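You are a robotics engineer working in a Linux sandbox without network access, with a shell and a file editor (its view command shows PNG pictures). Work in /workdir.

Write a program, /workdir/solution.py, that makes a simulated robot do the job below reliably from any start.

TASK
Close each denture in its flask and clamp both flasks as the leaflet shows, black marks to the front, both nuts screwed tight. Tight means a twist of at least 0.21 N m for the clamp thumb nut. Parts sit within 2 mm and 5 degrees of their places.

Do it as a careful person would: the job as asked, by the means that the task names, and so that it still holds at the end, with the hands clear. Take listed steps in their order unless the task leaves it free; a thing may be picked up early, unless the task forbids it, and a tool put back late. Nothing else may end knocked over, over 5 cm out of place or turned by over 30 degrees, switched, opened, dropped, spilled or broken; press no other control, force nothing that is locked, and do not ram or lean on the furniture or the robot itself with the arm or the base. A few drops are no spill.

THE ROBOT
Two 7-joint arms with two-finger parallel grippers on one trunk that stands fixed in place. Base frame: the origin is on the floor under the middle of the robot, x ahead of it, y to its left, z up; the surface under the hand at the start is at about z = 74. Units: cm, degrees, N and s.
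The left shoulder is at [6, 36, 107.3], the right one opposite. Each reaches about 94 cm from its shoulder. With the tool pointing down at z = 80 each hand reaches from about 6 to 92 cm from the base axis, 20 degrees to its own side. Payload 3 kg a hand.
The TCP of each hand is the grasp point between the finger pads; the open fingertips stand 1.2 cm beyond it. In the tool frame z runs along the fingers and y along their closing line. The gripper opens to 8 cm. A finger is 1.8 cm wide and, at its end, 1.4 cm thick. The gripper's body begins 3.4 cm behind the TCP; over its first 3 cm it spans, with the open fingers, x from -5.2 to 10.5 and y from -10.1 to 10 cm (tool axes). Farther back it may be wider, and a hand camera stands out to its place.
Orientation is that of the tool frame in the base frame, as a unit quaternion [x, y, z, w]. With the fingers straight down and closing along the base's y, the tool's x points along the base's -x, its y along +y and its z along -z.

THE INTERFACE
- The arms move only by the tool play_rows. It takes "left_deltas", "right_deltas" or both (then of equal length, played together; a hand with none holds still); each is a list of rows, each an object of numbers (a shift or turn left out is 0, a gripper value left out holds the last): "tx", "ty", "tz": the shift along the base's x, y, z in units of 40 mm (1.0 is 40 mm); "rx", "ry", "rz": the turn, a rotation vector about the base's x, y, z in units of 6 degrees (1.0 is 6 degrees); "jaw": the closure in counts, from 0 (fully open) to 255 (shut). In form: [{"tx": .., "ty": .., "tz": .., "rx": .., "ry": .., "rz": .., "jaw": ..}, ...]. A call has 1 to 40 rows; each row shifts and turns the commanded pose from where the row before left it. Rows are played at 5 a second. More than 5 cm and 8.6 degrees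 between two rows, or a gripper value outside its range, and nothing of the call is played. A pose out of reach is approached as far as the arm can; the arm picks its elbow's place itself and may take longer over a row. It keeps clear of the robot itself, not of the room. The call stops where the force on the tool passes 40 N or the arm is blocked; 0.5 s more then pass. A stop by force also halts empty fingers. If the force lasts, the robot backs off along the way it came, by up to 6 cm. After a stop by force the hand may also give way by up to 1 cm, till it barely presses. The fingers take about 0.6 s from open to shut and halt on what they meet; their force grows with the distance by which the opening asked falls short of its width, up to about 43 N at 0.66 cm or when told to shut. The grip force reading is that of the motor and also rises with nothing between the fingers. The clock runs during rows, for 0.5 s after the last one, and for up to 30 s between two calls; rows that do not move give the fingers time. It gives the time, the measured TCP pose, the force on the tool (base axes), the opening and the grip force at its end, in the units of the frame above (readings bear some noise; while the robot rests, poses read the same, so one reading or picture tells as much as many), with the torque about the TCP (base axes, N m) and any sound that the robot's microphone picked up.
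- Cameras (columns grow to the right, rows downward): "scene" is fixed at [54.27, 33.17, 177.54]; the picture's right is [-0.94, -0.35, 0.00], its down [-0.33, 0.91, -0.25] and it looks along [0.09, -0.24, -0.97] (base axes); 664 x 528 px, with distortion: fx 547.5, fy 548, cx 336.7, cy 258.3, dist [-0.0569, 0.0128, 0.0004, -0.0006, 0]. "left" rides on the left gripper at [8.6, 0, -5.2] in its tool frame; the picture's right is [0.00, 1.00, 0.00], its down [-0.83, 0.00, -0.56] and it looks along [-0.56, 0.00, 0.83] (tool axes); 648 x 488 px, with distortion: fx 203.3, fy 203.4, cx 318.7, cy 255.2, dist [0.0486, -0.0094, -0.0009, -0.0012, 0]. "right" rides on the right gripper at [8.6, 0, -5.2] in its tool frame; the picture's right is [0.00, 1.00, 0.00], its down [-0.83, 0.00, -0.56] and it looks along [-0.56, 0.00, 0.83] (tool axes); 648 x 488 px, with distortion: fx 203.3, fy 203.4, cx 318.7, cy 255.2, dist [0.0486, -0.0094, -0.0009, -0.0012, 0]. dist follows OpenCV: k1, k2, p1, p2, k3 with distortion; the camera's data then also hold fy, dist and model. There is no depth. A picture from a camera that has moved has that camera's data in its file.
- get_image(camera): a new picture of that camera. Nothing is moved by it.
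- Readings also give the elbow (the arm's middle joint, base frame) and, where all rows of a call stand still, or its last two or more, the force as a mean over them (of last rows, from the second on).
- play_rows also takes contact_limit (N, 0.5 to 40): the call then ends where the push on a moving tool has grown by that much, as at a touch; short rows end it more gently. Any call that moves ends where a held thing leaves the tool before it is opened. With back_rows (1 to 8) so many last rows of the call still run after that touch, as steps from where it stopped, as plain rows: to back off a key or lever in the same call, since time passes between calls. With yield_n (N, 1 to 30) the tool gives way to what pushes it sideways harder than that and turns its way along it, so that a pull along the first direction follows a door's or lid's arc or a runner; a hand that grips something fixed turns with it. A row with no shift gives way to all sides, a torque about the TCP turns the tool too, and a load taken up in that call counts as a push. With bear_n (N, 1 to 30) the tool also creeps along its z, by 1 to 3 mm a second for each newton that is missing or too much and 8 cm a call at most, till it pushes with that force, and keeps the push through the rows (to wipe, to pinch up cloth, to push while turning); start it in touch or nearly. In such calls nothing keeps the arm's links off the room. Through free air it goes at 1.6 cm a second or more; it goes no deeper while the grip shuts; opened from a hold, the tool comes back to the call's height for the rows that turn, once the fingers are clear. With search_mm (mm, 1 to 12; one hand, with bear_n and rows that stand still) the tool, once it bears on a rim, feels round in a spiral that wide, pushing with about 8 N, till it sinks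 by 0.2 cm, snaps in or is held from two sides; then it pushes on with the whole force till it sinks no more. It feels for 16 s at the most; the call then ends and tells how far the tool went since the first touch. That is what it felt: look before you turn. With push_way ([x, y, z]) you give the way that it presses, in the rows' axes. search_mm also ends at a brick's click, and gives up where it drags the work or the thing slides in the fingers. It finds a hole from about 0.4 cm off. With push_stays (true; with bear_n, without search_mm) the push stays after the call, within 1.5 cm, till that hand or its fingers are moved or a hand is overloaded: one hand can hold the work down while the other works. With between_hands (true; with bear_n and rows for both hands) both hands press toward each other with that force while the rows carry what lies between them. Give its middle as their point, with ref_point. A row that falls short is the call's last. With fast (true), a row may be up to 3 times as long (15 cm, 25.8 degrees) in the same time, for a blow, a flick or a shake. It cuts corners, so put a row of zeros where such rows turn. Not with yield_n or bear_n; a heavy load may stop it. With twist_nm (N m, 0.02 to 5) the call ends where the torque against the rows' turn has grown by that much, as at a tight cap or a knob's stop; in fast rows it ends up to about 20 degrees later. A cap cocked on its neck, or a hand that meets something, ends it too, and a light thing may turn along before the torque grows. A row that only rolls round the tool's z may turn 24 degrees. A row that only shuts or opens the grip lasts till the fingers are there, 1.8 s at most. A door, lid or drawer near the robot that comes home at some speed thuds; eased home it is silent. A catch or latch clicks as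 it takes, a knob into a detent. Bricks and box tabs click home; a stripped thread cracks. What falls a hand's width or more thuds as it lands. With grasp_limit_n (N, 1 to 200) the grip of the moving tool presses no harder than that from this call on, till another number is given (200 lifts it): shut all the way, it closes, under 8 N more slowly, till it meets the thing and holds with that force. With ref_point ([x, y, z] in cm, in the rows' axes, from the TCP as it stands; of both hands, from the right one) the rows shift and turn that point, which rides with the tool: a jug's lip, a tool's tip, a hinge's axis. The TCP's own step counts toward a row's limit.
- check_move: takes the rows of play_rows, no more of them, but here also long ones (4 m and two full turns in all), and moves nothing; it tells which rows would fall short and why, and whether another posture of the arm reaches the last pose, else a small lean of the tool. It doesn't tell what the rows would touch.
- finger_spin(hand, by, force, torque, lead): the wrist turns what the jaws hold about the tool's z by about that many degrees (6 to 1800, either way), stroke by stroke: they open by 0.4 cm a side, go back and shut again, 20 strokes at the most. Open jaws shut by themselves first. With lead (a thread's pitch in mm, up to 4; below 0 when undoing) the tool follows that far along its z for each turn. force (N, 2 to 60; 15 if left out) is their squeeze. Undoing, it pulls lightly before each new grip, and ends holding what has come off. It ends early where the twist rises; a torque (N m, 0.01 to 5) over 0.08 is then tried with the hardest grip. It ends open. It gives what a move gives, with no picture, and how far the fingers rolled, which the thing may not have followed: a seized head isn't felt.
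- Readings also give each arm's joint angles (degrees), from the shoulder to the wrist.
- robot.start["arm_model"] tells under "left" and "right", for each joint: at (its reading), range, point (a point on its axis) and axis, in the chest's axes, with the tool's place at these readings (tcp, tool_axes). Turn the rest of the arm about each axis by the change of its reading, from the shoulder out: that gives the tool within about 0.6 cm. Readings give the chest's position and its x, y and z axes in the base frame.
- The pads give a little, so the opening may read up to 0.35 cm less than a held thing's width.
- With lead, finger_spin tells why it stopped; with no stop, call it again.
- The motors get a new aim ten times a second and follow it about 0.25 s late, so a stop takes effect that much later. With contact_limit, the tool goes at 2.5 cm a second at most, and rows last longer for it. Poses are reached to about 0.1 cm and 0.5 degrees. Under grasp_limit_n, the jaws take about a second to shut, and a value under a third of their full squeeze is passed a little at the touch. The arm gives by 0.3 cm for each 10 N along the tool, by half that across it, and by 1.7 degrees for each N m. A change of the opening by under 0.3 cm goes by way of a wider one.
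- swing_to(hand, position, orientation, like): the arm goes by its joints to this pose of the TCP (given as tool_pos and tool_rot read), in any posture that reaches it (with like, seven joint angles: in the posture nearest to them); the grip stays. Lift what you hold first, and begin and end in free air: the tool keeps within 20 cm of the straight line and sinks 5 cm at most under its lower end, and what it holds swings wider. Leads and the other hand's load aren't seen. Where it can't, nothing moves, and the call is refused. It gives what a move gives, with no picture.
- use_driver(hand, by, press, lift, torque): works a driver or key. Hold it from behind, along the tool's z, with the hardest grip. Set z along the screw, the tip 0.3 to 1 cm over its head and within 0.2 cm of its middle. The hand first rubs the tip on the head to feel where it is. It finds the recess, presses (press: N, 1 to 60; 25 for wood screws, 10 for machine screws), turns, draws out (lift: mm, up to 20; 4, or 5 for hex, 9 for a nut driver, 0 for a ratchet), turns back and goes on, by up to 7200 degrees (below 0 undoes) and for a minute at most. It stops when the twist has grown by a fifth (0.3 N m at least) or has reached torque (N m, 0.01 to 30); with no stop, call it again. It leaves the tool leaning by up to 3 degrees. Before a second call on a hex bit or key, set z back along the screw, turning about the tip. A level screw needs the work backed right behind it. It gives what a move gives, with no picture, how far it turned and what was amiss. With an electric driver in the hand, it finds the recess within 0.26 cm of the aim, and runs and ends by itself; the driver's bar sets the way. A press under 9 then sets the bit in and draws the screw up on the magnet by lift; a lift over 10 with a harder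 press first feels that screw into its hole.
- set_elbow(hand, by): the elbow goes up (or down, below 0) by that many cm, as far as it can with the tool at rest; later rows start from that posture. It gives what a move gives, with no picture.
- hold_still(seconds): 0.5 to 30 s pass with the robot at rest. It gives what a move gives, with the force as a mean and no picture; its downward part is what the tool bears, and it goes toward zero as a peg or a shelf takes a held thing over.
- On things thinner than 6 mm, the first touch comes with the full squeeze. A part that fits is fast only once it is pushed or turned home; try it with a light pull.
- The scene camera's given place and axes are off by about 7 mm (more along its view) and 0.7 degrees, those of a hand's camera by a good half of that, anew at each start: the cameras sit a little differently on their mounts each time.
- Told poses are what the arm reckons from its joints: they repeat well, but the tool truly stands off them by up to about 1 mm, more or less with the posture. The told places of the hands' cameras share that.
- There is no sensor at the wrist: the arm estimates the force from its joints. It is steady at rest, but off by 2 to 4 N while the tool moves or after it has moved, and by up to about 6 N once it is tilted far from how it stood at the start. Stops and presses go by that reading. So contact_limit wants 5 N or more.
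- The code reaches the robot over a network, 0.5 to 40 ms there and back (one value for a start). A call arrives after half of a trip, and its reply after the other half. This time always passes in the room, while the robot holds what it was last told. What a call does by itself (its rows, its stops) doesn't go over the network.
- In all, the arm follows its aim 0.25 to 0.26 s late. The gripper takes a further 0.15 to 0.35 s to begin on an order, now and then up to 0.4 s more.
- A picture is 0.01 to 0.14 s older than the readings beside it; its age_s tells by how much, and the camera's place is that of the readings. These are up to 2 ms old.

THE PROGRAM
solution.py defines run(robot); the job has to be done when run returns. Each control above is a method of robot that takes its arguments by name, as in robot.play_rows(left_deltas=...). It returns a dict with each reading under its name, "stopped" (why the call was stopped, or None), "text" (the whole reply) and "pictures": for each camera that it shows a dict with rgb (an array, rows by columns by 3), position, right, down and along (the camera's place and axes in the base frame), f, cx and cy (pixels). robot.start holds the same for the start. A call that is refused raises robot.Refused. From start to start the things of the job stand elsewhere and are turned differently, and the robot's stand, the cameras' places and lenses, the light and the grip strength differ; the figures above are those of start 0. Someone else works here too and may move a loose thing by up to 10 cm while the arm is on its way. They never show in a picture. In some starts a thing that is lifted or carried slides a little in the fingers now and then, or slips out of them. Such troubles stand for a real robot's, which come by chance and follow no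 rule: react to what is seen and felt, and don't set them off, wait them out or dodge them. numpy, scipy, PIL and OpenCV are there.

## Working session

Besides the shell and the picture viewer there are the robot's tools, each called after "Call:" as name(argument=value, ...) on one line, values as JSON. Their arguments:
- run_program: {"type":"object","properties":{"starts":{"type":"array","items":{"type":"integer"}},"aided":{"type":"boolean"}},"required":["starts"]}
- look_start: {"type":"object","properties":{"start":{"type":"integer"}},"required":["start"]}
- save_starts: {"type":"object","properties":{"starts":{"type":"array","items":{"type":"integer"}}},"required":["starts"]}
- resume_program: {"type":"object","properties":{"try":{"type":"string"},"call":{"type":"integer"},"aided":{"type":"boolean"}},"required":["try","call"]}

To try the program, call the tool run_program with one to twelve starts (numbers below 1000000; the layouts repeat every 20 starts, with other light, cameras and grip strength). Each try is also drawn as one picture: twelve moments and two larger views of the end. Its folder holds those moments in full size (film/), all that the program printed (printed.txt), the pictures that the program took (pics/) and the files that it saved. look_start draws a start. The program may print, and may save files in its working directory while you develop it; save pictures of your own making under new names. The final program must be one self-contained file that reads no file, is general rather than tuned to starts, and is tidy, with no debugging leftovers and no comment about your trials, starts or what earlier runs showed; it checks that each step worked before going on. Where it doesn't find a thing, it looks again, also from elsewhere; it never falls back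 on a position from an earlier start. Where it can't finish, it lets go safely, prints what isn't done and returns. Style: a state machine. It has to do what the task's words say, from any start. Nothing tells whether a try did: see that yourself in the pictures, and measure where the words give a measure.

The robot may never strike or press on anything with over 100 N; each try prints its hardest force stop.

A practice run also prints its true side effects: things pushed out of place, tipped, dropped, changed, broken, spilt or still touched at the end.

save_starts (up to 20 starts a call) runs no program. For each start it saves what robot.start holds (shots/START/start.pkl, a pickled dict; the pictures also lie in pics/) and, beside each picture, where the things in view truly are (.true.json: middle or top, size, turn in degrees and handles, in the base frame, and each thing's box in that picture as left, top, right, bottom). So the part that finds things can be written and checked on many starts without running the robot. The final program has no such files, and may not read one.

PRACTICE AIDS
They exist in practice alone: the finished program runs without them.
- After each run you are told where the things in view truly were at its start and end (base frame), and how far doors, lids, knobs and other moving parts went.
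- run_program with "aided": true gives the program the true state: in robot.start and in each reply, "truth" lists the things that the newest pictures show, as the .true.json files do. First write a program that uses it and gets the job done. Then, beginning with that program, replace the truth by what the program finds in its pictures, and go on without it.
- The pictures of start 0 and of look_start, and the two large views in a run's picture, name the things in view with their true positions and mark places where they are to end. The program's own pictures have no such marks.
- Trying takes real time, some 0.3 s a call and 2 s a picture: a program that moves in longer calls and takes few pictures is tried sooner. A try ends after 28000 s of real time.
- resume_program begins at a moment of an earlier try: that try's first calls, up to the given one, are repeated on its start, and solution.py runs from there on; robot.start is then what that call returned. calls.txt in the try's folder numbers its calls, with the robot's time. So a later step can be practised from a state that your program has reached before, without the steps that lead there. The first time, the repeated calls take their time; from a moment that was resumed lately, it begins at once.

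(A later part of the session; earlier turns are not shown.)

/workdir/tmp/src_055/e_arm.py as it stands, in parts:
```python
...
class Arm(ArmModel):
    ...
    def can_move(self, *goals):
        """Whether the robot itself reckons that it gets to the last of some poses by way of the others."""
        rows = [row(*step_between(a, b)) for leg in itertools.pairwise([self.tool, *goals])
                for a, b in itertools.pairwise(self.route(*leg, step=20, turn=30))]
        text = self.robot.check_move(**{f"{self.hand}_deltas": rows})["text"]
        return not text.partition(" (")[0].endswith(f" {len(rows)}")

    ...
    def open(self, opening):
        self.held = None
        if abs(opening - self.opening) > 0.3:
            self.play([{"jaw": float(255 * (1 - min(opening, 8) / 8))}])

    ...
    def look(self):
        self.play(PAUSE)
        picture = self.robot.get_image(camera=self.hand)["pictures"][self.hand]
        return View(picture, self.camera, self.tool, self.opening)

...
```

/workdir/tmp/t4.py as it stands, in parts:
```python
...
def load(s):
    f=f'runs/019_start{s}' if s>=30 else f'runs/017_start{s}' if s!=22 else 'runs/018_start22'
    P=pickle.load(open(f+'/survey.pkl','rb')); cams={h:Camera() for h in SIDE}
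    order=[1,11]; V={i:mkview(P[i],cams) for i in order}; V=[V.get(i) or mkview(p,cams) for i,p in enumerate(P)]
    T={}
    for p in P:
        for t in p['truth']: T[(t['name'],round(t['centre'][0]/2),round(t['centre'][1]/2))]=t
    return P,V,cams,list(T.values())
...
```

```bash
cd /workdir; grep FAIL tmp/mv0.txt | cut -d' ' -f1 | tr '\n' ','; echo; A=$(grep FAIL tmp/mv0.txt | cut -d' ' -f1 | awk 'NR%2' | tr '\n' ','); B=$(grep FAIL tmp/mv0.txt | cut -d' ' -f1 | awk 'NR%2==0' | tr '\n' ','); (timeout 420 ./py tmp/mv.py "$A" & timeout 420 ./py tmp/mv.py "$B"; wait) | cut -c1-170
```

```text
6,7,16,17,27,47,51,52,53,61,62,63,
7 ok (20, 3, True) brass flask cover [92.  11.7] -82 by 3.5 ring DRAG30:144 PULL69 t18
17 ok (21, 7, True) silver flask cover [91.6 -7.9] 61 by 8.5 nut nut DRAG-18:197 PULL64 t25
6 ok (20, 3, True) brass flask cover [90.5  3. ] -95 by 3.5 cover SLIDE-6 ring DRAG26:161 PULL75 t58
16 ok (21, 7, True) silver flask cover [ 93.6 -12.9] 66 by 8.5 nut PULL71 t8
47 ok (28, 3, True) brass flask cover [89.  -1.7] -89 by -1.5 DRAG-22:184 PULL63 t68
27 ok (24, 3, True) brass flask cover [93.1  7.6] -135 by 8.5 cover SLIDE-9 DRAG30:144 t56
52 ok (31, 0, True) brass flask bottom [89.2  1.1] 68 by 3.5 SLIDE+15 PULL69 t63
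51 ok (31, 0, True) brass flask bottom [91.7  0.1] 60 by 3.5 SLIDE+12 nut nut DRAG-22:184 t58
53 ok (31, 0, True) brass flask bottom [92.  -1.3] 119 by 3.5 SLIDE-15 cover spring DRAG26:167 t48
61 ok (32, 0, True) brass flask bottom [94.1 -5.4] 72 by -6.5 cover SLIDE+9 DRAG-30:150 PULL61 t68
63 ok (32, 0, True) brass flask bottom [90.5 -2.3] 70 by -6.5 cover SLIDE+9 DRAG-30:138 PULL60 t55
62 ok (32, 0, True) brass flask bottom [90.8 -1.6] 112 by -6.5 cover SLIDE+12 DRAG-30:150 PULL61 t71
```

```bash
cd /workdir && ./build final && cp solution.py tmp/solution_056.py && rm -rf tmp/src_056 && cp -r src tmp/src_056; grep -c "_log\|pickle" solution.py
```

```text
2032 solution.py
0
```

Call:
run_program(starts=[100,101,102,103,104,105,106,107,108,109])

```text
start 100: the program ran to its end; ended at 1373 s after 621 calls; force stops 0; side effects: none; picture: runs/056_start100/film.png
truly, at the start (base frame, cm): brass flask bottom middle [58.7, 28.4, 76.1], turned 161.0 degrees; pink denture middle [73.5, 31.0, 75.6], turned -90.0 degrees; brass flask ring middle [85.4, 32.7, 76.2], turned -175.0 degrees; brass flask cover middle [84.2, 8.5, 75.6], turned -108.0 degrees; silver flask bottom middle [60.5, -10.8, 76.1], turned -93.0 degrees; red denture middle [72.2, -24.7, 75.6], turned -136.0 degrees; silver flask ring middle [56.4, -26.4, 76.2], turned -62.0 degrees; silver flask cover middle [69.8, -10.7, 75.6], turned 100.0 degrees; blue press bar middle [60.1, 5.0, 75.3], turned -37.0 degrees; yellow clamp spring middle [53.2, 19.0, 75.1], turned 129.0 degrees; yellow clamp spring middle [74.3, 25.6, 75.9], turned -111.0 degrees; clamp thumb nut middle [81.9, -13.5, 75.6], turned -172.0 degrees; clamp thumb nut middle [82.0, -18.5, 75.6], turned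 -90.0 degrees; teal t-shirt middle [68.6, -50.0, 78.5], its own corners (two of the hem, then the upper outer ends) [[73.0, -36.4, 74.6], [70.4, -50.0, 74.5], [60.9, -41.4, 74.7], [76.5, -43.0, 74.5]], the middle of its top edge [67.7, -64.0, 75.3], 13% lying open; grey laundry basket middle [81.5, -50.0, 76.5], turned -90.0 degrees; flask clamp base middle [74.0, 3.5, 83.0], turned -90.0 degrees
truly, at the end (base frame, cm): brass flask bottom middle [74.0, 3.5, 77.8], turned -90.0 degrees; brass flask ring middle [73.9, 3.5, 79.9], turned -90.0 degrees; brass flask cover middle [73.9, 3.4, 81.5], turned -90.0 degrees; silver flask bottom middle [73.9, 3.5, 83.0], turned -90.0 degrees; silver flask ring middle [74.0, 3.5, 85.1], turned -90.0 degrees; silver flask cover middle [74.0, 3.5, 86.7], turned -90.0 degrees; blue press bar middle [73.9, 3.5, 87.4], turned -91.0 degrees; yellow clamp spring middle [74.0, -2.6, 89.0], turned 38.0 degrees; yellow clamp spring middle [74.1, 9.7, 89.0], turned -128.0 degrees; clamp thumb nut middle [74.1, 9.7, 90.9], turned 127.0 degrees; clamp thumb nut middle [74.0, -2.7, 90.9], turned -119.0 degrees; teal t-shirt middle [68.6, -50.0, 78.5], its own corners (two of the hem, then the upper outer ends) [[73.0, -36.4, 74.6], [70.4, -50.0, 74.5], [60.9, -41.4, 74.7], [76.5, -43.0, 74.5]], the middle of its top edge [67.7, -64.0, 75.3], 13% lying open; folded teal t-shirt middle [75.2, 55.2, 76.9], turned -89.0 degrees; folded teal t-shirt middle [75.7, 55.7, 74.9], turned -91.0 degrees; grey laundry basket middle [81.5, -50.0, 76.5], turned -90.0 degrees; teal t-shirt middle [93.6, -50.1, 78.5], its own corners (two of the hem, then the upper outer ends) [[96.0, -36.0, 74.6], [95.4, -49.8, 74.5], [84.8, -42.6, 74.7], [100.4, -42.1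, 74.5]], the middle of its top edge [94.6, -64.0, 75.3], 13% lying open
Both flasks are closed and clamped.

start 101: the program ran to its end; ended at 1349 s after 659 calls; force stops 0; side effects: none; picture: runs/056_start101/film.png
truly, at the start (base frame, cm): brass flask bottom middle [70.1, 25.2, 76.1], turned -137.0 degrees; pink denture middle [73.5, 36.0, 75.6], turned -90.0 degrees; brass flask ring middle [57.7, 36.4, 76.2], turned 52.0 degrees; brass flask cover middle [83.8, 34.5, 75.6], turned -141.0 degrees; silver flask bottom middle [71.7, -7.4, 76.1], turned 131.0 degrees; red denture middle [73.5, -19.0, 75.6], turned -90.0 degrees; silver flask ring middle [63.5, -20.0, 76.2], turned -90.0 degrees; silver flask cover middle [88.1, -5.8, 75.3], turned 88.0 degrees; blue press bar middle [59.5, 9.6, 75.3], turned 178.0 degrees; yellow clamp spring middle [90.5, 21.0, 75.1], turned -144.0 degrees; yellow clamp spring middle [55.1, 20.0, 75.1], turned 68.0 degrees; clamp thumb nut middle [82.0, -6.5, 75.6], turned -90.0 degrees; clamp thumb nut middle [82.0, -13.5, 75.6], turned -90.0 degrees; folded teal t-shirt middle [75.2, 60.2, 76.9], turned -89.0 degrees; teal t-shirt middle [68.6, -45.0, 78.5], its own corners (two of the hem, then the upper outer ends) [[73.0, -31.4, 74.6], [70.4, -45.0, 74.5], [60.9, -36.4, 74.7], [76.5, -38.0, 74.5]], the middle of its top edge [67.7, -59.0, 75.3], 13% lying open; folded teal t-shirt middle [75.7, 60.7, 74.9], turned -91.0 degrees
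truly, at the end (base frame, cm): brass flask bottom middle [74.0, 8.5, 77.8], turned -90.0 degrees; brass flask ring middle [73.9, 8.4, 79.9], turned -90.0 degrees; brass flask cover middle [73.9, 8.4, 81.5], turned -90.0 degrees; silver flask bottom middle [73.9, 8.4, 83.0], turned -90.0 degrees; silver flask ring middle [73.8, 8.3, 85.1], turned -90.0 degrees; silver flask cover middle [73.8, 8.4, 86.7], turned -91.0 degrees; blue press bar middle [73.9, 8.5, 87.4], turned 89.0 degrees; yellow clamp spring middle [74.0, 14.8, 89.0], turned -172.0 degrees; yellow clamp spring middle [73.9, 2.2, 89.0], turned 51.0 degrees; clamp thumb nut middle [74.0, 14.7, 90.9], turned -137.0 degrees; clamp thumb nut middle [74.0, 2.3, 90.9], turned -130.0 degrees; teal t-shirt middle [68.6, -45.0, 78.5], its own corners (two of the hem, then the upper outer ends) [[73.0, -31.4, 74.6], [70.4, -45.0, 74.5], [60.9, -36.4, 74.7], [76.5, -38.0, 74.5]], the middle of its top edge [67.7, -59.0, 75.3], 13% lying open; folded teal t-shirt middle [75.2, 60.2, 76.9], turned -89.0 degrees; grey laundry basket middle [81.5, -45.0, 76.5], turned -90.0 degrees; folded teal t-shirt middle [75.7, 60.7, 74.9], turned -91.0 degrees; teal t-shirt middle [93.6, -45.1, 78.5], its own corners (two of the hem, then the upper outer ends) [[96.0, -31.0, 74.6], [95.4, -44.8, 74.5], [84.8, -37.6, 74.7], [100.4, -37.1, 74.5]], the middle of its top edge [94.6, -59.0, 75.3], 13% lying open
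Both flasks are closed and clamped.

start 102: the program ran to its end; ended at 1437 s after 681 calls; force stops 0; side effects: none; picture: runs/056_start102/film.png
truly, at the start (base frame, cm): brass flask bottom middle [59.9, 15.4, 76.1], turned 70.0 degrees; pink denture middle [73.5, 26.0, 75.6], turned -90.0 degrees; brass flask ring middle [58.8, 25.7, 76.2], turned 12.0 degrees; brass flask cover middle [86.7, 21.7, 75.5], turned 166.0 degrees; silver flask bottom middle [56.4, -14.8, 76.1], turned -110.0 degrees; red denture middle [74.0, -29.8, 75.6], turned 158.0 degrees; silver flask ring middle [57.7, -30.8, 76.2], turned 82.0 degrees; silver flask cover middle [67.1, -18.7, 75.6], turned 108.0 degrees; blue press bar middle [59.3, 0.2, 75.3], turned 146.0 degrees; yellow clamp spring middle [78.8, -12.5, 75.9], turned -109.0 degrees; yellow clamp spring middle [85.0, -1.3, 75.9], turned -157.0 degrees; clamp thumb nut middle [82.0, -16.5, 75.6], turned -90.0 degrees; clamp thumb nut middle [82.8, -24.8, 75.6], turned 126.0 degrees; grey parts board middle [71.0, -1.5, 75.0], turned -90.0 degrees; flask clamp base middle [74.0, -1.5, 83.0], turned -90.0 degrees; folded teal t-shirt middle [75.2, 50.2, 76.9], turned -89.0 degrees
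truly, at the end (base frame, cm): brass flask bottom middle [73.7, -1.8, 77.8], turned -90.0 degrees; brass flask ring middle [73.7, -1.8, 79.9], turned -90.0 degrees; brass flask cover middle [73.7, -1.8, 81.5], turned -90.0 degrees; silver flask bottom middle [73.7, -1.8, 83.0], turned -90.0 degrees; silver flask ring middle [73.7, -1.8, 85.1], turned -90.0 degrees; silver flask cover middle [73.7, -1.8, 86.7], turned -90.0 degrees; blue press bar middle [73.6, -1.9, 87.4], turned 89.0 degrees; yellow clamp spring middle [73.6, -8.0, 89.0], turned -143.0 degrees; yellow clamp spring middle [73.7, 4.3, 89.0], turned -97.0 degrees; clamp thumb nut middle [73.7, 4.3, 90.9], turned -148.0 degrees; clamp thumb nut middle [73.6, -8.1, 90.9], turned 100.0 degrees; teal t-shirt middle [68.6, -55.0, 78.5], its own corners (two of the hem, then the upper outer ends) [[73.0, -41.4, 74.6], [70.4, -55.0, 74.5], [60.9, -46.4, 74.7], [76.5, -48.0, 74.5]], the middle of its top edge [67.7, -69.0, 75.3], 13% lying open; folded teal t-shirt middle [75.2, 50.2, 76.9], turned -89.0 degrees; folded teal t-shirt middle [75.7, 50.7, 74.9], turned -91.0 degrees; grey laundry basket middle [81.5, -55.0, 76.5], turned -90.0 degrees; teal t-shirt middle [93.6, -55.1, 78.5], its own corners (two of the hem, then the upper outer ends) [[96.0, -41.0, 74.6], [95.4, -54.8, 74.5], [84.8, -47.6, 74.7], [100.4, -47.1, 74.5]], the middle of its top edge [94.6, -69.0, 75.3], 13% lying open
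Both flasks are closed and clamped.

start 103: the program ran to its end; ended at 1928 s after 891 calls; force stops 0; side effects: none; picture: runs/056_start103/film.png
truly, at the start (base frame, cm): brass flask bottom middle [62.9, -6.9, 76.1], turned 91.0 degrees; pink denture middle [73.3, 33.1, 75.6], turned -145.0 degrees; brass flask ring middle [62.9, 8.4, 76.2], turned -11.0 degrees; brass flask cover middle [68.3, 19.5, 75.6], turned -4.0 degrees; silver flask bottom middle [59.9, -24.5, 76.1], turned -37.0 degrees; red denture middle [73.5, -24.0, 75.6], turned -90.0 degrees; silver flask ring middle [85.1, -25.5, 76.2], turned -167.0 degrees; silver flask cover middle [73.6, -10.9, 75.6], turned -157.0 degrees; blue press bar middle [85.5, 12.9, 75.3], turned 65.0 degrees; yellow clamp spring middle [83.3, -3.3, 75.9], turned -136.0 degrees; yellow clamp spring middle [53.9, 15.2, 75.1], turned -136.0 degrees; clamp thumb nut middle [83.5, -11.5, 75.6], turned -33.0 degrees; clamp thumb nut middle [82.0, -18.5, 75.6], turned -90.0 degrees; teal t-shirt middle [68.6, -50.0, 78.5], its own corners (two of the hem, then the upper outer ends) [[73.0, -36.4, 74.6], [70.4, -50.0, 74.5], [60.9, -41.4, 74.7], [76.5, -43.0, 74.5]], the middle of its top edge [67.7, -64.0, 75.3], 13% lying open; flask clamp base middle [74.0, 3.5, 83.0], turned -90.0 degrees; grey parts board middle [71.0, 3.5, 75.0], turned -90.0 degrees
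truly, at the end (base frame, cm): brass flask bottom middle [73.9, 3.6, 77.8], turned -90.0 degrees; brass flask ring middle [73.9, 3.7, 79.9], turned -90.0 degrees; brass flask cover middle [73.9, 3.6, 81.5], turned -90.0 degrees; silver flask bottom middle [74.0, 3.7, 83.0], turned -89.0 degrees; silver flask ring middle [74.0, 3.6, 85.1], turned -89.0 degrees; silver flask cover middle [74.0, 3.7, 86.7], turned -90.0 degrees; blue press bar middle [73.8, 3.6, 87.4], turned -90.0 degrees; yellow clamp spring middle [73.8, 9.8, 89.0], turned -83.0 degrees; yellow clamp spring middle [74.0, -2.5, 89.0], turned 128.0 degrees; clamp thumb nut middle [73.9, -2.6, 90.9], turned -37.0 degrees; clamp thumb nut middle [73.8, 9.8, 90.9], turned -46.0 degrees; teal t-shirt middle [68.6, -50.0, 78.5], its own corners (two of the hem, then the upper outer ends) [[73.0, -36.4, 74.6], [70.4, -50.0, 74.5], [60.9, -41.4, 74.7], [76.5, -43.0, 74.5]], the middle of its top edge [67.7, -64.0, 75.3], 13% lying open; folded teal t-shirt middle [75.2, 55.2, 76.9], turned -89.0 degrees; folded teal t-shirt middle [75.7, 55.7, 74.9], turned -91.0 degrees; grey laundry basket middle [81.5, -50.0, 76.5], turned -90.0 degrees; teal t-shirt middle [93.6, -50.1, 78.5], its own corners (two of the hem, then the upper outer ends) [[96.0, -36.0, 74.6], [95.4, -49.8, 74.5], [84.8, -42.6, 74.7], [100.4, -42.1, 74.5]], the middle of its top edge [94.6, -64.0, 75.3], 13% lying open
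Setback: the red denture doesn't seem to sit in its place
Both flasks are closed and clamped.

start 104: the program ran to its end; ended at 1437 s after 723 calls; force stops 0; side effects: none; picture: runs/056_start104/film.png
truly, at the start (base frame, cm): brass flask bottom middle [55.3, 32.5, 76.0], turned -98.0 degrees; pink denture middle [73.5, 36.0, 75.6], turned -90.0 degrees; brass flask ring middle [70.6, 27.1, 76.2], turned 22.0 degrees; brass flask cover middle [86.1, 12.8, 75.6], turned -174.0 degrees; silver flask bottom middle [56.8, -7.9, 76.1], turned 17.0 degrees; red denture middle [74.7, -21.0, 75.6], turned -40.0 degrees; silver flask ring middle [65.2, -19.4, 76.2], turned 54.0 degrees; silver flask cover middle [73.5, -8.0, 75.6], turned -90.0 degrees; blue press bar middle [58.5, 6.2, 75.3], turned 28.0 degrees; yellow clamp spring middle [56.3, 18.4, 75.9], turned 119.0 degrees; yellow clamp spring middle [62.5, 19.4, 75.9], turned -84.0 degrees; clamp thumb nut middle [82.9, -3.6, 75.6], turned 120.0 degrees; clamp thumb nut middle [84.0, -18.2, 75.6], turned 167.0 degrees; teal t-shirt middle [68.6, -45.0, 78.5], its own corners (two of the hem, then the upper outer ends) [[73.0, -31.4, 74.6], [70.5, -45.0, 74.5], [60.9, -36.4, 74.7], [76.5, -38.0, 74.5]], the middle of its top edge [67.7, -58.9, 75.3], 13% lying open; flask clamp base middle [74.0, 8.5, 83.0], turned -90.0 degrees; grey parts board middle [71.0, 8.5, 75.0], turned -90.0 degrees
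truly, at the end (base frame, cm): brass flask bottom middle [73.8, 8.3, 77.8], turned -90.0 degrees; brass flask ring middle [73.8, 8.3, 79.9], turned -90.0 degrees; brass flask cover middle [73.7, 8.3, 81.5], turned -90.0 degrees; silver flask bottom middle [73.7, 8.4, 83.0], turned -90.0 degrees; silver flask ring middle [73.7, 8.4, 85.1], turned -90.0 degrees; silver flask cover middle [73.7, 8.4, 86.7], turned -90.0 degrees; blue press bar middle [73.8, 8.3, 87.4], turned 90.0 degrees; yellow clamp spring middle [73.8, 2.2, 89.0], turned 127.0 degrees; yellow clamp spring middle [73.8, 14.5, 89.0], turned -83.0 degrees; clamp thumb nut middle [73.8, 14.6, 90.9], turned 108.0 degrees; clamp thumb nut middle [73.8, 2.2, 90.9], turned 86.0 degrees; teal t-shirt middle [68.6, -45.0, 78.5], its own corners (two of the hem, then the upper outer ends) [[73.0, -31.4, 74.6], [70.5, -45.0, 74.5], [60.9, -36.4, 74.7], [76.5, -38.0, 74.5]], the middle of its top edge [67.7, -58.9, 75.3], 13% lying open; folded teal t-shirt middle [75.1, 60.3, 76.9], turned -89.0 degrees; grey laundry basket middle [81.5, -45.0, 76.5], turned -90.0 degrees; folded teal t-shirt middle [75.7, 60.7, 74.9], turned -91.0 degrees; teal t-shirt middle [93.6, -45.0, 78.5], its own corners (two of the hem, then the upper outer ends) [[96.0, -30.9, 74.6], [95.4, -44.8, 74.5], [84.8, -37.6, 74.7], [100.4, -37.0, 74.5]], the middle of its top edge [94.6, -59.0, 75.3], 13% lying open
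Setback: the pink denture isn't where it was
Both flasks are closed and clamped.

start 105: the program ran to its end; ended at 1284 s after 611 calls; force stops 0; side effects: none; picture: runs/056_start105/film.png
truly, at the start (base frame, cm): brass flask bottom middle [55.0, 22.3, 75.9], turned -87.0 degrees; pink denture middle [73.5, 36.0, 75.6], turned -90.0 degrees; brass flask ring middle [68.8, 27.1, 76.2], turned -175.0 degrees; brass flask cover middle [83.0, 34.4, 75.6], turned 121.0 degrees; silver flask bottom middle [83.1, -23.5, 76.1], turned -11.0 degrees; red denture middle [73.5, -19.0, 75.6], turned -90.0 degrees; silver flask ring middle [64.5, -22.0, 76.2], turned -32.0 degrees; silver flask cover middle [71.2, -8.2, 75.6], turned 72.0 degrees; blue press bar middle [57.6, -4.4, 75.3], turned 131.0 degrees; yellow clamp spring middle [52.6, 7.9, 75.1], turned 139.0 degrees; yellow clamp spring middle [89.3, 19.5, 75.1], turned 63.0 degrees; clamp thumb nut middle [82.1, 0.1, 75.6], turned 176.0 degrees; clamp thumb nut middle [82.0, -13.5, 75.6], turned -90.0 degrees; teal t-shirt middle [68.6, -45.0, 78.5], its own corners (two of the hem, then the upper outer ends) [[73.0, -31.4, 74.6], [70.4, -45.0, 74.5], [60.9, -36.4, 74.7], [76.5, -38.0, 74.5]], the middle of its top edge [67.7, -59.0, 75.3], 13% lying open; flask clamp base middle [74.0, 8.5, 83.0], turned -90.0 degrees; grey parts board middle [71.0, 8.5, 75.0], turned -90.0 degrees
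truly, at the end (base frame, cm): brass flask bottom middle [73.9, 8.5, 77.8], turned -90.0 degrees; brass flask ring middle [73.9, 8.4, 79.9], turned -90.0 degrees; brass flask cover middle [73.9, 8.5, 81.5], turned -90.0 degrees; silver flask bottom middle [73.9, 8.5, 83.0], turned -91.0 degrees; silver flask ring middle [73.9, 8.5, 85.1], turned -91.0 degrees; silver flask cover middle [73.9, 8.4, 86.7], turned -91.0 degrees; blue press bar middle [74.0, 8.4, 87.4], turned 89.0 degrees; yellow clamp spring middle [74.0, 2.3, 89.0], turned 141.0 degrees; yellow clamp spring middle [74.0, 14.7, 89.0], turned 32.0 degrees; clamp thumb nut middle [74.0, 14.7, 90.9], turned 142.0 degrees; clamp thumb nut middle [74.0, 2.3, 90.9], turned -10.0 degrees; teal t-shirt middle [68.6, -45.0, 78.5], its own corners (two of the hem, then the upper outer ends) [[73.0, -31.4, 74.6], [70.4, -45.0, 74.5], [60.9, -36.4, 74.7], [76.5, -38.0, 74.5]], the middle of its top edge [67.7, -59.0, 75.3], 13% lying open; folded teal t-shirt middle [75.2, 60.2, 76.9], turned -89.0 degrees; grey laundry basket middle [81.5, -45.0, 76.5], turned -90.0 degrees; folded teal t-shirt middle [75.7, 60.7, 74.9], turned -91.0 degrees; teal t-shirt middle [93.6, -45.1, 78.5], its own corners (two of the hem, then the upper outer ends) [[96.0, -31.0, 74.6], [95.4, -44.8, 74.5], [84.8, -37.6, 74.7], [100.4, -37.1, 74.5]], the middle of its top edge [94.6, -59.0, 75.3], 13% lying open
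Both flasks are closed and clamped.

start 106: the program ran to its end; ended at 1392 s after 650 calls; force stops 0; side effects: none; picture: runs/056_start106/film.png
truly, at the start (base frame, cm): brass flask bottom middle [57.0, 18.7, 76.1], turned -45.0 degrees; pink denture middle [73.5, 31.0, 75.6], turned -90.0 degrees; brass flask ring middle [63.5, 32.0, 76.2], turned -90.0 degrees; brass flask cover middle [68.9, 18.2, 75.6], turned 0.0 degrees; silver flask bottom middle [54.7, -25.5, 75.9], turned 81.0 degrees; red denture middle [73.5, -24.0, 75.6], turned -90.0 degrees; silver flask ring middle [64.6, 2.1, 76.2], turned -89.0 degrees; silver flask cover middle [61.6, -12.0, 75.6], turned 55.0 degrees; blue press bar middle [57.3, 3.7, 75.3], turned -95.0 degrees; yellow clamp spring middle [53.0, 28.2, 75.1], turned 105.0 degrees; yellow clamp spring middle [79.6, 31.3, 75.9], turned 96.0 degrees; clamp thumb nut middle [83.8, -4.8, 75.6], turned 20.0 degrees; clamp thumb nut middle [82.0, -18.5, 75.6], turned -90.0 degrees; teal t-shirt middle [68.6, -50.0, 78.5], its own corners (two of the hem, then the upper outer ends) [[73.0, -36.4, 74.6], [70.4, -50.0, 74.5], [60.9, -41.4, 74.7], [76.5, -43.0, 74.5]], the middle of its top edge [67.7, -64.0, 75.3], 13% lying open; folded teal t-shirt middle [75.2, 55.2, 76.9], turned -89.0 degrees; flask clamp base middle [74.0, 3.5, 83.0], turned -90.0 degrees
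truly, at the end (base frame, cm): brass flask bottom middle [74.0, 3.4, 77.8], turned -90.0 degrees; brass flask ring middle [73.9, 3.5, 79.9], turned -90.0 degrees; brass flask cover middle [73.9, 3.4, 81.5], turned -90.0 degrees; silver flask bottom middle [73.9, 3.4, 83.0], turned -90.0 degrees; silver flask ring middle [73.9, 3.4, 85.1], turned -90.0 degrees; silver flask cover middle [74.0, 3.5, 86.7], turned -90.0 degrees; blue press bar middle [74.0, 3.5, 87.4], turned -91.0 degrees; yellow clamp spring middle [74.0, -2.7, 89.0], turned -35.0 degrees; yellow clamp spring middle [74.0, 9.7, 89.0], turned 86.0 degrees; clamp thumb nut middle [74.0, 9.7, 90.9], turned 1.0 degrees; clamp thumb nut middle [74.0, -2.7, 90.9], turned -122.0 degrees; teal t-shirt middle [68.6, -50.0, 78.5], its own corners (two of the hem, then the upper outer ends) [[73.0, -36.4, 74.6], [70.4, -50.0, 74.5], [60.9, -41.4, 74.7], [76.5, -43.0, 74.5]], the middle of its top edge [67.7, -64.0, 75.3], 13% lying open; folded teal t-shirt middle [75.2, 55.2, 76.9], turned -89.0 degrees; folded teal t-shirt middle [75.7, 55.7, 74.9], turned -91.0 degrees; grey laundry basket middle [81.5, -50.0, 76.5], turned -90.0 degrees; teal t-shirt middle [93.6, -50.1, 78.5], its own corners (two of the hem, then the upper outer ends) [[96.0, -36.0, 74.6], [95.4, -49.8, 74.5], [84.8, -42.6, 74.7], [100.4, -42.1, 74.5]], the middle of its top edge [94.6, -64.0, 75.3], 13% lying open
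Setback: the brass flask bottom isn't in the fingers as it should be
Both flasks are closed and clamped.

start 107: the program ran to its end; ended at 1578 s after 762 calls; force stops 0; side effects: none; picture: runs/056_start107/film.png
truly, at the start (base frame, cm): brass flask bottom middle [58.7, 16.8, 76.1], turned -161.0 degrees; pink denture middle [73.5, 31.0, 75.6], turned -90.0 degrees; brass flask ring middle [59.1, 32.6, 76.2], turned 6.0 degrees; brass flask cover middle [71.2, 19.2, 75.6], turned 125.0 degrees; silver flask bottom middle [71.6, -10.6, 76.1], turned 171.0 degrees; red denture middle [73.5, -24.0, 75.6], turned -90.0 degrees; silver flask ring middle [66.4, -27.3, 76.2], turned -88.0 degrees; silver flask cover middle [86.1, 7.8, 75.6], turned -54.0 degrees; blue press bar middle [62.0, 3.5, 75.3], turned -90.0 degrees; yellow clamp spring middle [55.0, 5.4, 75.1], turned -40.0 degrees; yellow clamp spring middle [85.0, 31.5, 75.9], turned -172.0 degrees; clamp thumb nut middle [82.0, -11.5, 75.6], turned -90.0 degrees; clamp thumb nut middle [82.0, -18.5, 75.6], turned -90.0 degrees; flask clamp base middle [74.0, 3.5, 83.0], turned -90.0 degrees; grey parts board middle [71.0, 3.5, 75.0], turned -90.0 degrees; teal t-shirt middle [68.6, -50.0, 78.5], its own corners (two of the hem, then the upper outer ends) [[73.0, -36.4, 74.6], [70.4, -50.0, 74.5], [60.9, -41.4, 74.7], [76.5, -43.0, 74.5]], the middle of its top edge [67.7, -64.0, 75.3], 13% lying open
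truly, at the end (base frame, cm): brass flask bottom middle [74.0, 3.4, 77.8], turned -90.0 degrees; brass flask ring middle [73.9, 3.4, 79.9], turned -90.0 degrees; brass flask cover middle [73.9, 3.3, 81.5], turned -90.0 degrees; silver flask bottom middle [74.0, 3.3, 83.0], turned -90.0 degrees; silver flask ring middle [74.0, 3.3, 85.1], turned -90.0 degrees; silver flask cover middle [74.0, 3.3, 86.7], turned -90.0 degrees; blue press bar middle [74.0, 3.4, 87.4], turned -91.0 degrees; yellow clamp spring middle [74.0, -2.8, 89.0], turned -73.0 degrees; yellow clamp spring middle [74.0, 9.7, 89.0], turned -171.0 degrees; clamp thumb nut middle [74.0, 9.6, 90.9], turned -139.0 degrees; clamp thumb nut middle [74.0, -2.8, 90.9], turned -121.0 degrees; teal t-shirt middle [68.6, -50.0, 78.5], its own corners (two of the hem, then the upper outer ends) [[73.0, -36.4, 74.6], [70.4, -50.0, 74.5], [60.9, -41.4, 74.7], [76.5, -43.0, 74.5]], the middle of its top edge [67.7, -64.0, 75.3], 13% lying open; folded teal t-shirt middle [75.2, 55.2, 76.9], turned -89.0 degrees; folded teal t-shirt middle [75.7, 55.7, 74.9], turned -91.0 degrees; grey laundry basket middle [81.5, -50.0, 76.5], turned -90.0 degrees; teal t-shirt middle [93.6, -50.1, 78.5], its own corners (two of the hem, then the upper outer ends) [[96.0, -36.0, 74.6], [95.4, -49.8, 74.5], [84.8, -42.6, 74.7], [100.4, -42.1, 74.5]], the middle of its top edge [94.6, -64.0, 75.3], 13% lying open
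Setback: the silver flask ring isn't in the fingers as it should be
Both flasks are closed and clamped.

start 108: the program ran to its end; ended at 749 s after 363 calls; force stops 0; side effects: none; picture: runs/056_start108/film.png
truly, at the start (base frame, cm): brass flask bottom middle [60.1, 14.2, 76.1], turned 2.0 degrees; pink denture middle [73.5, 26.0, 75.6], turned -90.0 degrees; brass flask ring middle [63.5, 27.0, 76.2], turned -90.0 degrees; brass flask cover middle [87.3, 3.0, 75.4], turned -89.0 degrees; silver flask bottom middle [57.5, -18.0, 76.1], turned -118.0 degrees; red denture middle [73.5, -29.0, 75.6], turned -90.0 degrees; silver flask ring middle [57.0, -33.1, 76.2], turned -163.0 degrees; silver flask cover middle [73.5, -18.0, 75.6], turned -90.0 degrees; blue press bar middle [57.8, -2.1, 75.3], turned 118.0 degrees; yellow clamp spring middle [77.2, 19.2, 75.9], turned 50.0 degrees; yellow clamp spring middle [76.8, 13.9, 75.9], turned 142.0 degrees; clamp thumb nut middle [83.2, -7.7, 75.6], turned -96.0 degrees; clamp thumb nut middle [82.8, -25.1, 75.6], turned -86.0 degrees; flask clamp base middle [74.0, -1.5, 83.0], turned -90.0 degrees; grey parts board middle [71.0, -1.5, 75.0], turned -90.0 degrees; teal t-shirt middle [68.6, -55.0, 78.5], its own corners (two of the hem, then the upper outer ends) [[73.0, -41.4, 74.6], [70.5, -55.0, 74.5], [60.9, -46.4, 74.7], [76.5, -48.0, 74.5]], the middle of its top edge [67.7, -68.9, 75.3], 13% lying open
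truly, at the end (base frame, cm): brass flask bottom middle [60.1, 14.2, 76.1], turned 2.0 degrees; pink denture middle [73.5, 26.0, 75.6], turned -90.0 degrees; brass flask ring middle [63.5, 27.0, 76.2], turned -90.0 degrees; brass flask cover middle [90.1, -31.3, 74.8], turned -65.0 degrees; silver flask bottom middle [57.5, -18.0, 76.1], turned -118.0 degrees; red denture middle [73.5, -29.0, 75.6], turned -90.0 degrees; silver flask ring middle [57.0, -33.1, 76.2], turned -163.0 degrees; silver flask cover middle [66.1, -26.5, 75.6], turned -120.0 degrees; blue press bar middle [57.8, -2.1, 75.3], turned 118.0 degrees; yellow clamp spring middle [77.2, 19.2, 75.9], turned 50.0 degrees; yellow clamp spring middle [82.1, 26.2, 75.9], turned 143.0 degrees; clamp thumb nut middle [63.0, 5.2, 75.6], turned -63.0 degrees; clamp thumb nut middle [71.1, -17.1, 75.6], turned -78.0 degrees; teal t-shirt middle [68.6, -55.0, 78.5], its own corners (two of the hem, then the upper outer ends) [[73.0, -41.4, 74.6], [70.5, -55.0, 74.5], [60.9, -46.4, 74.7], [76.5, -48.0, 74.5]], the middle of its top edge [67.7, -68.9, 75.3], 13% lying open; folded teal t-shirt middle [75.1, 50.3, 76.9], turned -89.0 degrees; folded teal t-shirt middle [75.7, 50.7, 74.9], turned -91.0 degrees
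Setback: the brass flask cover isn't where it was
Not done: not in the clamp are brass flask bottom, pink denture, brass flask ring, brass flask cover, silver flask bottom, red denture, silver flask ring, silver flask cover, blue press bar, yellow spring, yellow spring, black nut, black nut
Not done: the nuts aren't both tight.

start 109: the program ran to its end; ended at 1631 s after 762 calls; force stops 0; side effects: none; picture: runs/056_start109/film.png
truly, at the start (base frame, cm): brass flask bottom middle [75.2, 20.1, 76.1], turned -80.0 degrees; pink denture middle [73.5, 31.0, 75.6], turned -90.0 degrees; brass flask ring middle [89.5, 31.1, 75.9], turned -8.0 degrees; brass flask cover middle [57.3, 31.8, 75.6], turned -91.0 degrees; silver flask bottom middle [64.8, -13.1, 76.1], turned 72.0 degrees; red denture middle [73.5, -24.0, 75.6], turned -90.0 degrees; silver flask ring middle [55.2, -19.6, 76.1], turned 103.0 degrees; silver flask cover middle [73.5, -13.0, 75.6], turned -90.0 degrees; blue press bar middle [59.0, 11.4, 75.3], turned 14.0 degrees; yellow clamp spring middle [81.4, -2.2, 75.9], turned -65.0 degrees; yellow clamp spring middle [82.8, 5.7, 75.9], turned -8.0 degrees; clamp thumb nut middle [82.0, -11.5, 75.6], turned -90.0 degrees; clamp thumb nut middle [82.0, -18.5, 75.6], turned -90.0 degrees; flask clamp base middle [74.0, 3.5, 83.0], turned -90.0 degrees; grey parts board middle [71.0, 3.5, 75.0], turned -90.0 degrees; teal t-shirt middle [68.6, -50.0, 78.5], its own corners (two of the hem, then the upper outer ends) [[73.0, -36.4, 74.6], [70.4, -50.0, 74.5], [60.9, -41.4, 74.7], [76.5, -43.0, 74.5]], the middle of its top edge [67.7, -64.0, 75.3], 13% lying open
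truly, at the end (base frame, cm): brass flask bottom middle [73.8, 3.7, 77.8], turned -88.0 degrees; brass flask ring middle [73.7, 3.7, 79.9], turned -88.0 degrees; brass flask cover middle [73.7, 3.6, 81.5], turned -88.0 degrees; silver flask bottom middle [73.7, 3.6, 83.0], turned -88.0 degrees; silver flask ring middle [73.8, 3.6, 85.1], turned -88.0 degrees; silver flask cover middle [73.8, 3.7, 86.7], turned -88.0 degrees; blue press bar middle [73.8, 3.6, 87.4], turned -89.0 degrees; yellow clamp spring middle [73.9, -2.4, 89.0], turned -95.0 degrees; yellow clamp spring middle [73.6, 9.9, 89.0], turned 54.0 degrees; clamp thumb nut middle [73.6, 9.9, 90.9], turned -131.0 degrees; clamp thumb nut middle [74.0, -2.5, 90.9], turned -114.0 degrees; teal t-shirt middle [68.6, -50.2, 78.5], its own corners (two of the hem, then the upper outer ends) [[72.9, -36.6, 74.6], [70.5, -50.3, 74.5], [60.9, -41.7, 74.7], [76.5, -43.2, 74.5]], the middle of its top edge [67.8, -64.2, 75.3], 13% lying open; folded teal t-shirt middle [75.2, 55.2, 76.9], turned -89.0 degrees; folded teal t-shirt middle [75.7, 55.7, 74.9], turned -91.0 degrees; grey laundry basket middle [81.5, -50.3, 76.5], turned -90.0 degrees; teal t-shirt middle [93.6, -50.2, 78.5], its own corners (two of the hem, then the upper outer ends) [[96.0, -36.1, 74.6], [95.5, -49.9, 74.5], [84.8, -42.8, 74.7], [100.4, -42.1, 74.5]], the middle of its top edge [94.8, -64.2, 75.3], 13% lying open
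Both flasks are closed and clamped.
```

View /workdir/runs/056_start108/film.png

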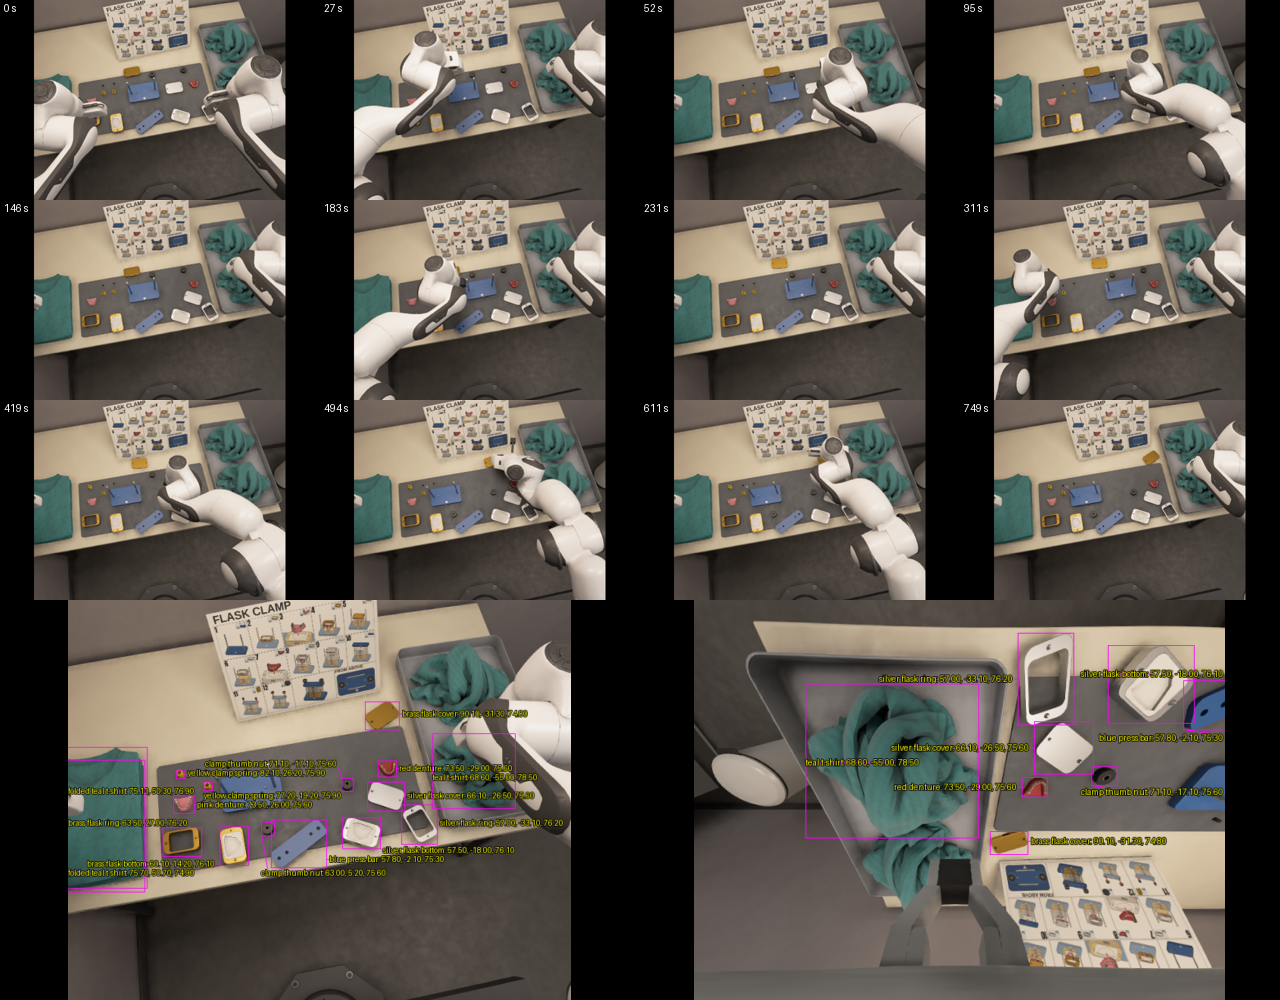

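```bash
cd /workdir; ls runs/056_start108 runs/056_start108/pics | tr '\n' ' ' | cut -c1-1500; echo; grep -n "get_image\|check_move" runs/056_start108/calls.txt | awk '{print $1,$2,$4}' | sed 's/.*://; s/get_image/I/; s/check_move/C/' | tr '\n' ';'; cat tmp/dent.py; ./py tmp/dent.py '056_*'
```

```text
runs/056_start108: calls.txt film film.png pics printed.txt solution.py  runs/056_start108/pics: 000_left.json 000_left.png 000_right.json 000_right.png 000_scene.json 000_scene.png 005_left.json 005_left.png 008_left.json 008_left.png 012_left.json 012_left.png 015_left.json 015_left.png 019_left.json 019_left.png 022_left.json 022_left.png 026_left.json 026_left.png 031_right.json 031_right.png 035_right.json 035_right.png 038_right.json 038_right.png 042_right.json 042_right.png 046_right.json 046_right.png 049_right.json 049_right.png 053_right.json 053_right.png 061_right.json 061_right.png 070_right.json 070_right.png 079_right.json 079_right.png 101_left.json 101_left.png 108_left.json 108_left.png 115_left.json 115_left.png 119_left.json 119_left.png 122_left.json 122_left.png 125_left.json 125_left.png 129_left.json 129_left.png 132_left.json 132_left.png 135_left.json 135_left.png 141_right.json 141_right.png 144_right.json 144_right.png 148_right.json 148_right.png 151_right.json 151_right.png 154_right.json 154_right.png 157_right.json 157_right.png 161_right.json 161_right.png 168_left.json 168_left.png 174_left.json 174_left.png 182_left.json 182_left.png 202_right.json 202_right.png 209_right.json 209_right.png 216_right.json 216_right.png 224_right.json 224_right.png 229_right.json 229_right.png 235_right.json 235_right.png 243_right.json 243_right.png 250_right.json 250_right.png 263_right.json 263_right.png 269_right.json 269_right.png 278_right.json 278_rig

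4 5.3 I;7 9.2 I;10 12.1 I;13 15.6 I;16 20.4 I;19 23.5 I;22 28.0 I;26 38.0 I;29 41.1 I;32 43.9 I;35 47.5 I;38 52.2 I;41 55.2 I;44 59.7 I;45 89.7 C;50 96.6 I;58 106.0 I;65 116.2 I;67 146.6 C;83 174.6 I;84 183.3 C;89 191.9 I;95 202.8 I;98 205.9 I;101 208.8 I;104 212.4 I;107 217.1 I;110 220.4 I;113 224.9 I;118 235.7 I;121 238.8 I;124 243.2 I;127 246.7 I;130 251.4 I;133 254.5 I;136 259.0 I;138 295.0 C;142 300.4 I;148 308.8 I;155 319.6 I;157 352.4 C;173 386.2 I;174 395.6 C;179 400.7 I;186 409.7 I;193 420.3 I;194 428.1 C;198 432.4 I;204 440.4 I;211 459.6 I;212 464.7 C;217 477.0 I;229 495.4 I;230 498.2 C;235 509.4 I;243 524.5 I;244 527.2 C;248 536.4 I;256 551.8 I;257 557.2 C;261 564.2 I;270 580.6 I;271 584.6 C;275 593.3 I;282 607.6 I;283 611.4 C;286 613.7 I;296 628.2 I;297 631.5 C;301 639.3 I;309 652.2 I;310 654.2 C;313 661.3 I;314 663.3 C;317 665.5 I;324 677.6 I;325 683.3 C;329 689.3 I;330 691.3 C;334 699.7 I;342 712.8 I;343 720.0 C;346 726.7 I;347 727.8 C;350 730.5 I;361 744.4 I;362 746.1 C;import cv2,glob,json,sys,numpy as np
BY=[3.5,8.5,-1.5,3.5,8.5,8.5,3.5,3.5,-1.5,3.5,-1.5,3.5,-6.5,8.5,8.5,3.5,3.5,-1.5,3.5,3.5]
out=[]
for d in sorted(sum((glob.glob('runs/'+a) for a in sys.argv[1:]),[])):
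    s=int(d.split('start')[1]); by=BY[s%20]
    fs=sorted([f for f in glob.glob(d+'/pics/*.png') if 'scene' not in f],key=lambda f:int(f.split('/')[-1].split('_')[0]))
    for z in (78.6,83.8):
        best=None
        for f in fs:
            c=json.load(open(f[:-3]+'json')); p=np.array(c['position'])
            if np.linalg.norm(p-(74,by,z))>17: continue
            u=np.linspace(4.6,-4.6,130); X,Y=np.meshgrid(74+u*.8,by+u*1.15,indexing='ij')
            P=(np.stack([X,Y,0*X+z],-1)-p)@np.array([c['right'],c['down'],c['along']]).T
            if P[...,2].min()<1: continue
            q=P[...,:2]/P[...,2:]; r=(q**2).sum(-1,keepdims=True); q=q*(1+c['dist'][0]*r+c['dist'][1]*r*r)*c['f']+(c['cx'],c['cy'])
            im=cv2.remap(cv2.imread(f),q.astype(np.float32),None,cv2.INTER_CUBIC); m=im[30:100,35:95].astype(float)
            red=((m[...,2]>1.35*m[...,1])&(m[...,0]>.72*m[...,1])&(m[...,2]>30)).mean()
            w=im.astype(float); brass=((w[...,0]<.4*w[...,1])&(w[...,2]>40)).mean()
            if red>.07 and (brass>.2)==(z<80): best=im
        if best is not None:
            im=cv2.resize(np.clip(best*(230/np.percentile(best,98)),0,255).astype(np.uint8),(160,112)); cv2.putText(im,str(s),(2,13),0,.45,(0,255,255),1); out.append(im)
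print(len(out))
while len(out)%8: out.append(out[0]*0)
cv2.imwrite('tmp/a.png',np.vstack([np.hstack(out[i:i+8]) for i in range(0,len(out),8)]))
18
```

View /workdir/tmp/a.png

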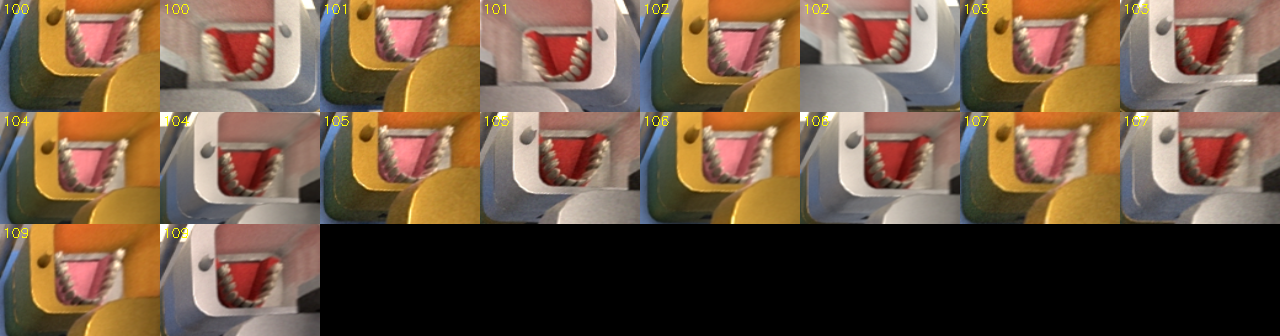

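```bash
cd /workdir && cat > tmp/top.py <<'E'
import cv2,glob,json,sys,numpy as np
from scipy.spatial.transform import Rotation
d='runs/'+sys.argv[1]; a,b=int(sys.argv[2]),int(sys.argv[3]); out=[]
fs=sorted([f for f in glob.glob(d+'/pics/*.png') if 'scene' not in f],key=lambda f:int(f.split('/')[-1].split('_')[0]))
for f in fs:
    n=int(f.split('/')[-1].split('_')[0])
    if not a<=n<=b: continue
    c=json.load(open(f[:-3]+'json')); p=np.array(c['position']); A=np.array([c['right'],c['down'],c['along']])
    T=A.T@np.array([[0,1,0],[-.83,0,-.56],[-.56,0,.83]]); tcp=p-T@[8.6,0,-5.2]
    e=(Rotation.from_matrix(T)*Rotation.from_quat([0,1,0,0]).inv()).as_euler('ZXY',degrees=True).round()
    print(n,tcp.round(1),e)
    X,Y=np.meshgrid(np.arange(98,82,-.1),np.arange(-13,-39,-.1),indexing='ij')
    P=(np.stack([X,Y,0*X+74.9],-1)-p)@A.T
    q=P[...,:2]/np.maximum(P[...,2:],.1); r=np.minimum((q**2).sum(-1,keepdims=True),4); q=q*(1+c['dist'][0]*r+c['dist'][1]*r*r)*c['f']+(c['cx'],c['cy'])
    im=cv2.remap(cv2.imread(f),q.astype(np.float32),None,cv2.INTER_CUBIC); cv2.putText(im,str(n),(2,13),0,.45,(0,255,255),1); out.append(im)
while len(out)%5: out.append(out[0]*0)
cv2.imwrite('tmp/b.png',np.vstack([np.hstack(out[i:i+5]) for i in range(0,len(out),5)]))
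E
./py tmp/top.py 056_start108 245 999
```

```text
250 [88.5 -9.  80.9] [165.  -0.  44.]
263 [ 87.6 -29.2  80.8] [166.  -0.  44.]
269 [ 84.9 -14.2  81. ] [-105.    0.   41.]
278 [ 83.  -21.5  83.5] [-106.   -0.   41.]
283 [ 87.9 -17.8  81. ] [  0.  -0. -23.]
292 [ 87.9 -25.4  82.9] [ -0.   0. -23.]
297 [ 85.6 -23.4  80.9] [135.   0.  44.]
307 [ 86.8 -29.1  81. ] [136.   0.  44.]
312 [ 89.2 -20.1  81. ] [-15.   0. -23.]
319 [ 87.3 -27.4  82.9] [-15.  -0. -23.]
324 [ 88.9 -22.3  81. ] [-15.  -0. -23.]
334 [ 87.7 -26.8  83.5] [-15.  -0. -23.]
339 [ 89.6 -22.5  81. ] [165.  -0.  30.]
348 [ 88.4 -26.8  83.6] [165.  -0.  30.]
352 [ 88.6 -24.1  81.2] [-15.   5. -25.]
356 [ 88.5 -23.8  81.1] [-15.   0. -23.]
363 [ 87.4 -28.2  83.5] [-15.   0. -23.]
369 [ 85.1 -25.2  81. ] [75. -4.  1.]
374 [ 89.3 -24.2  81.1] [165.   0.  30.]
382 [ 88.1 -28.4  83.6] [166.   0.  30.]
387 [ 88.4 -29.8  81. ] [ -0.   4. -20.]
391 [ 88.2 -25.6  81.1] [-15.   0. -23.]
402 [ 87.6 -28.   83.3] [-15.   0. -23.]
```

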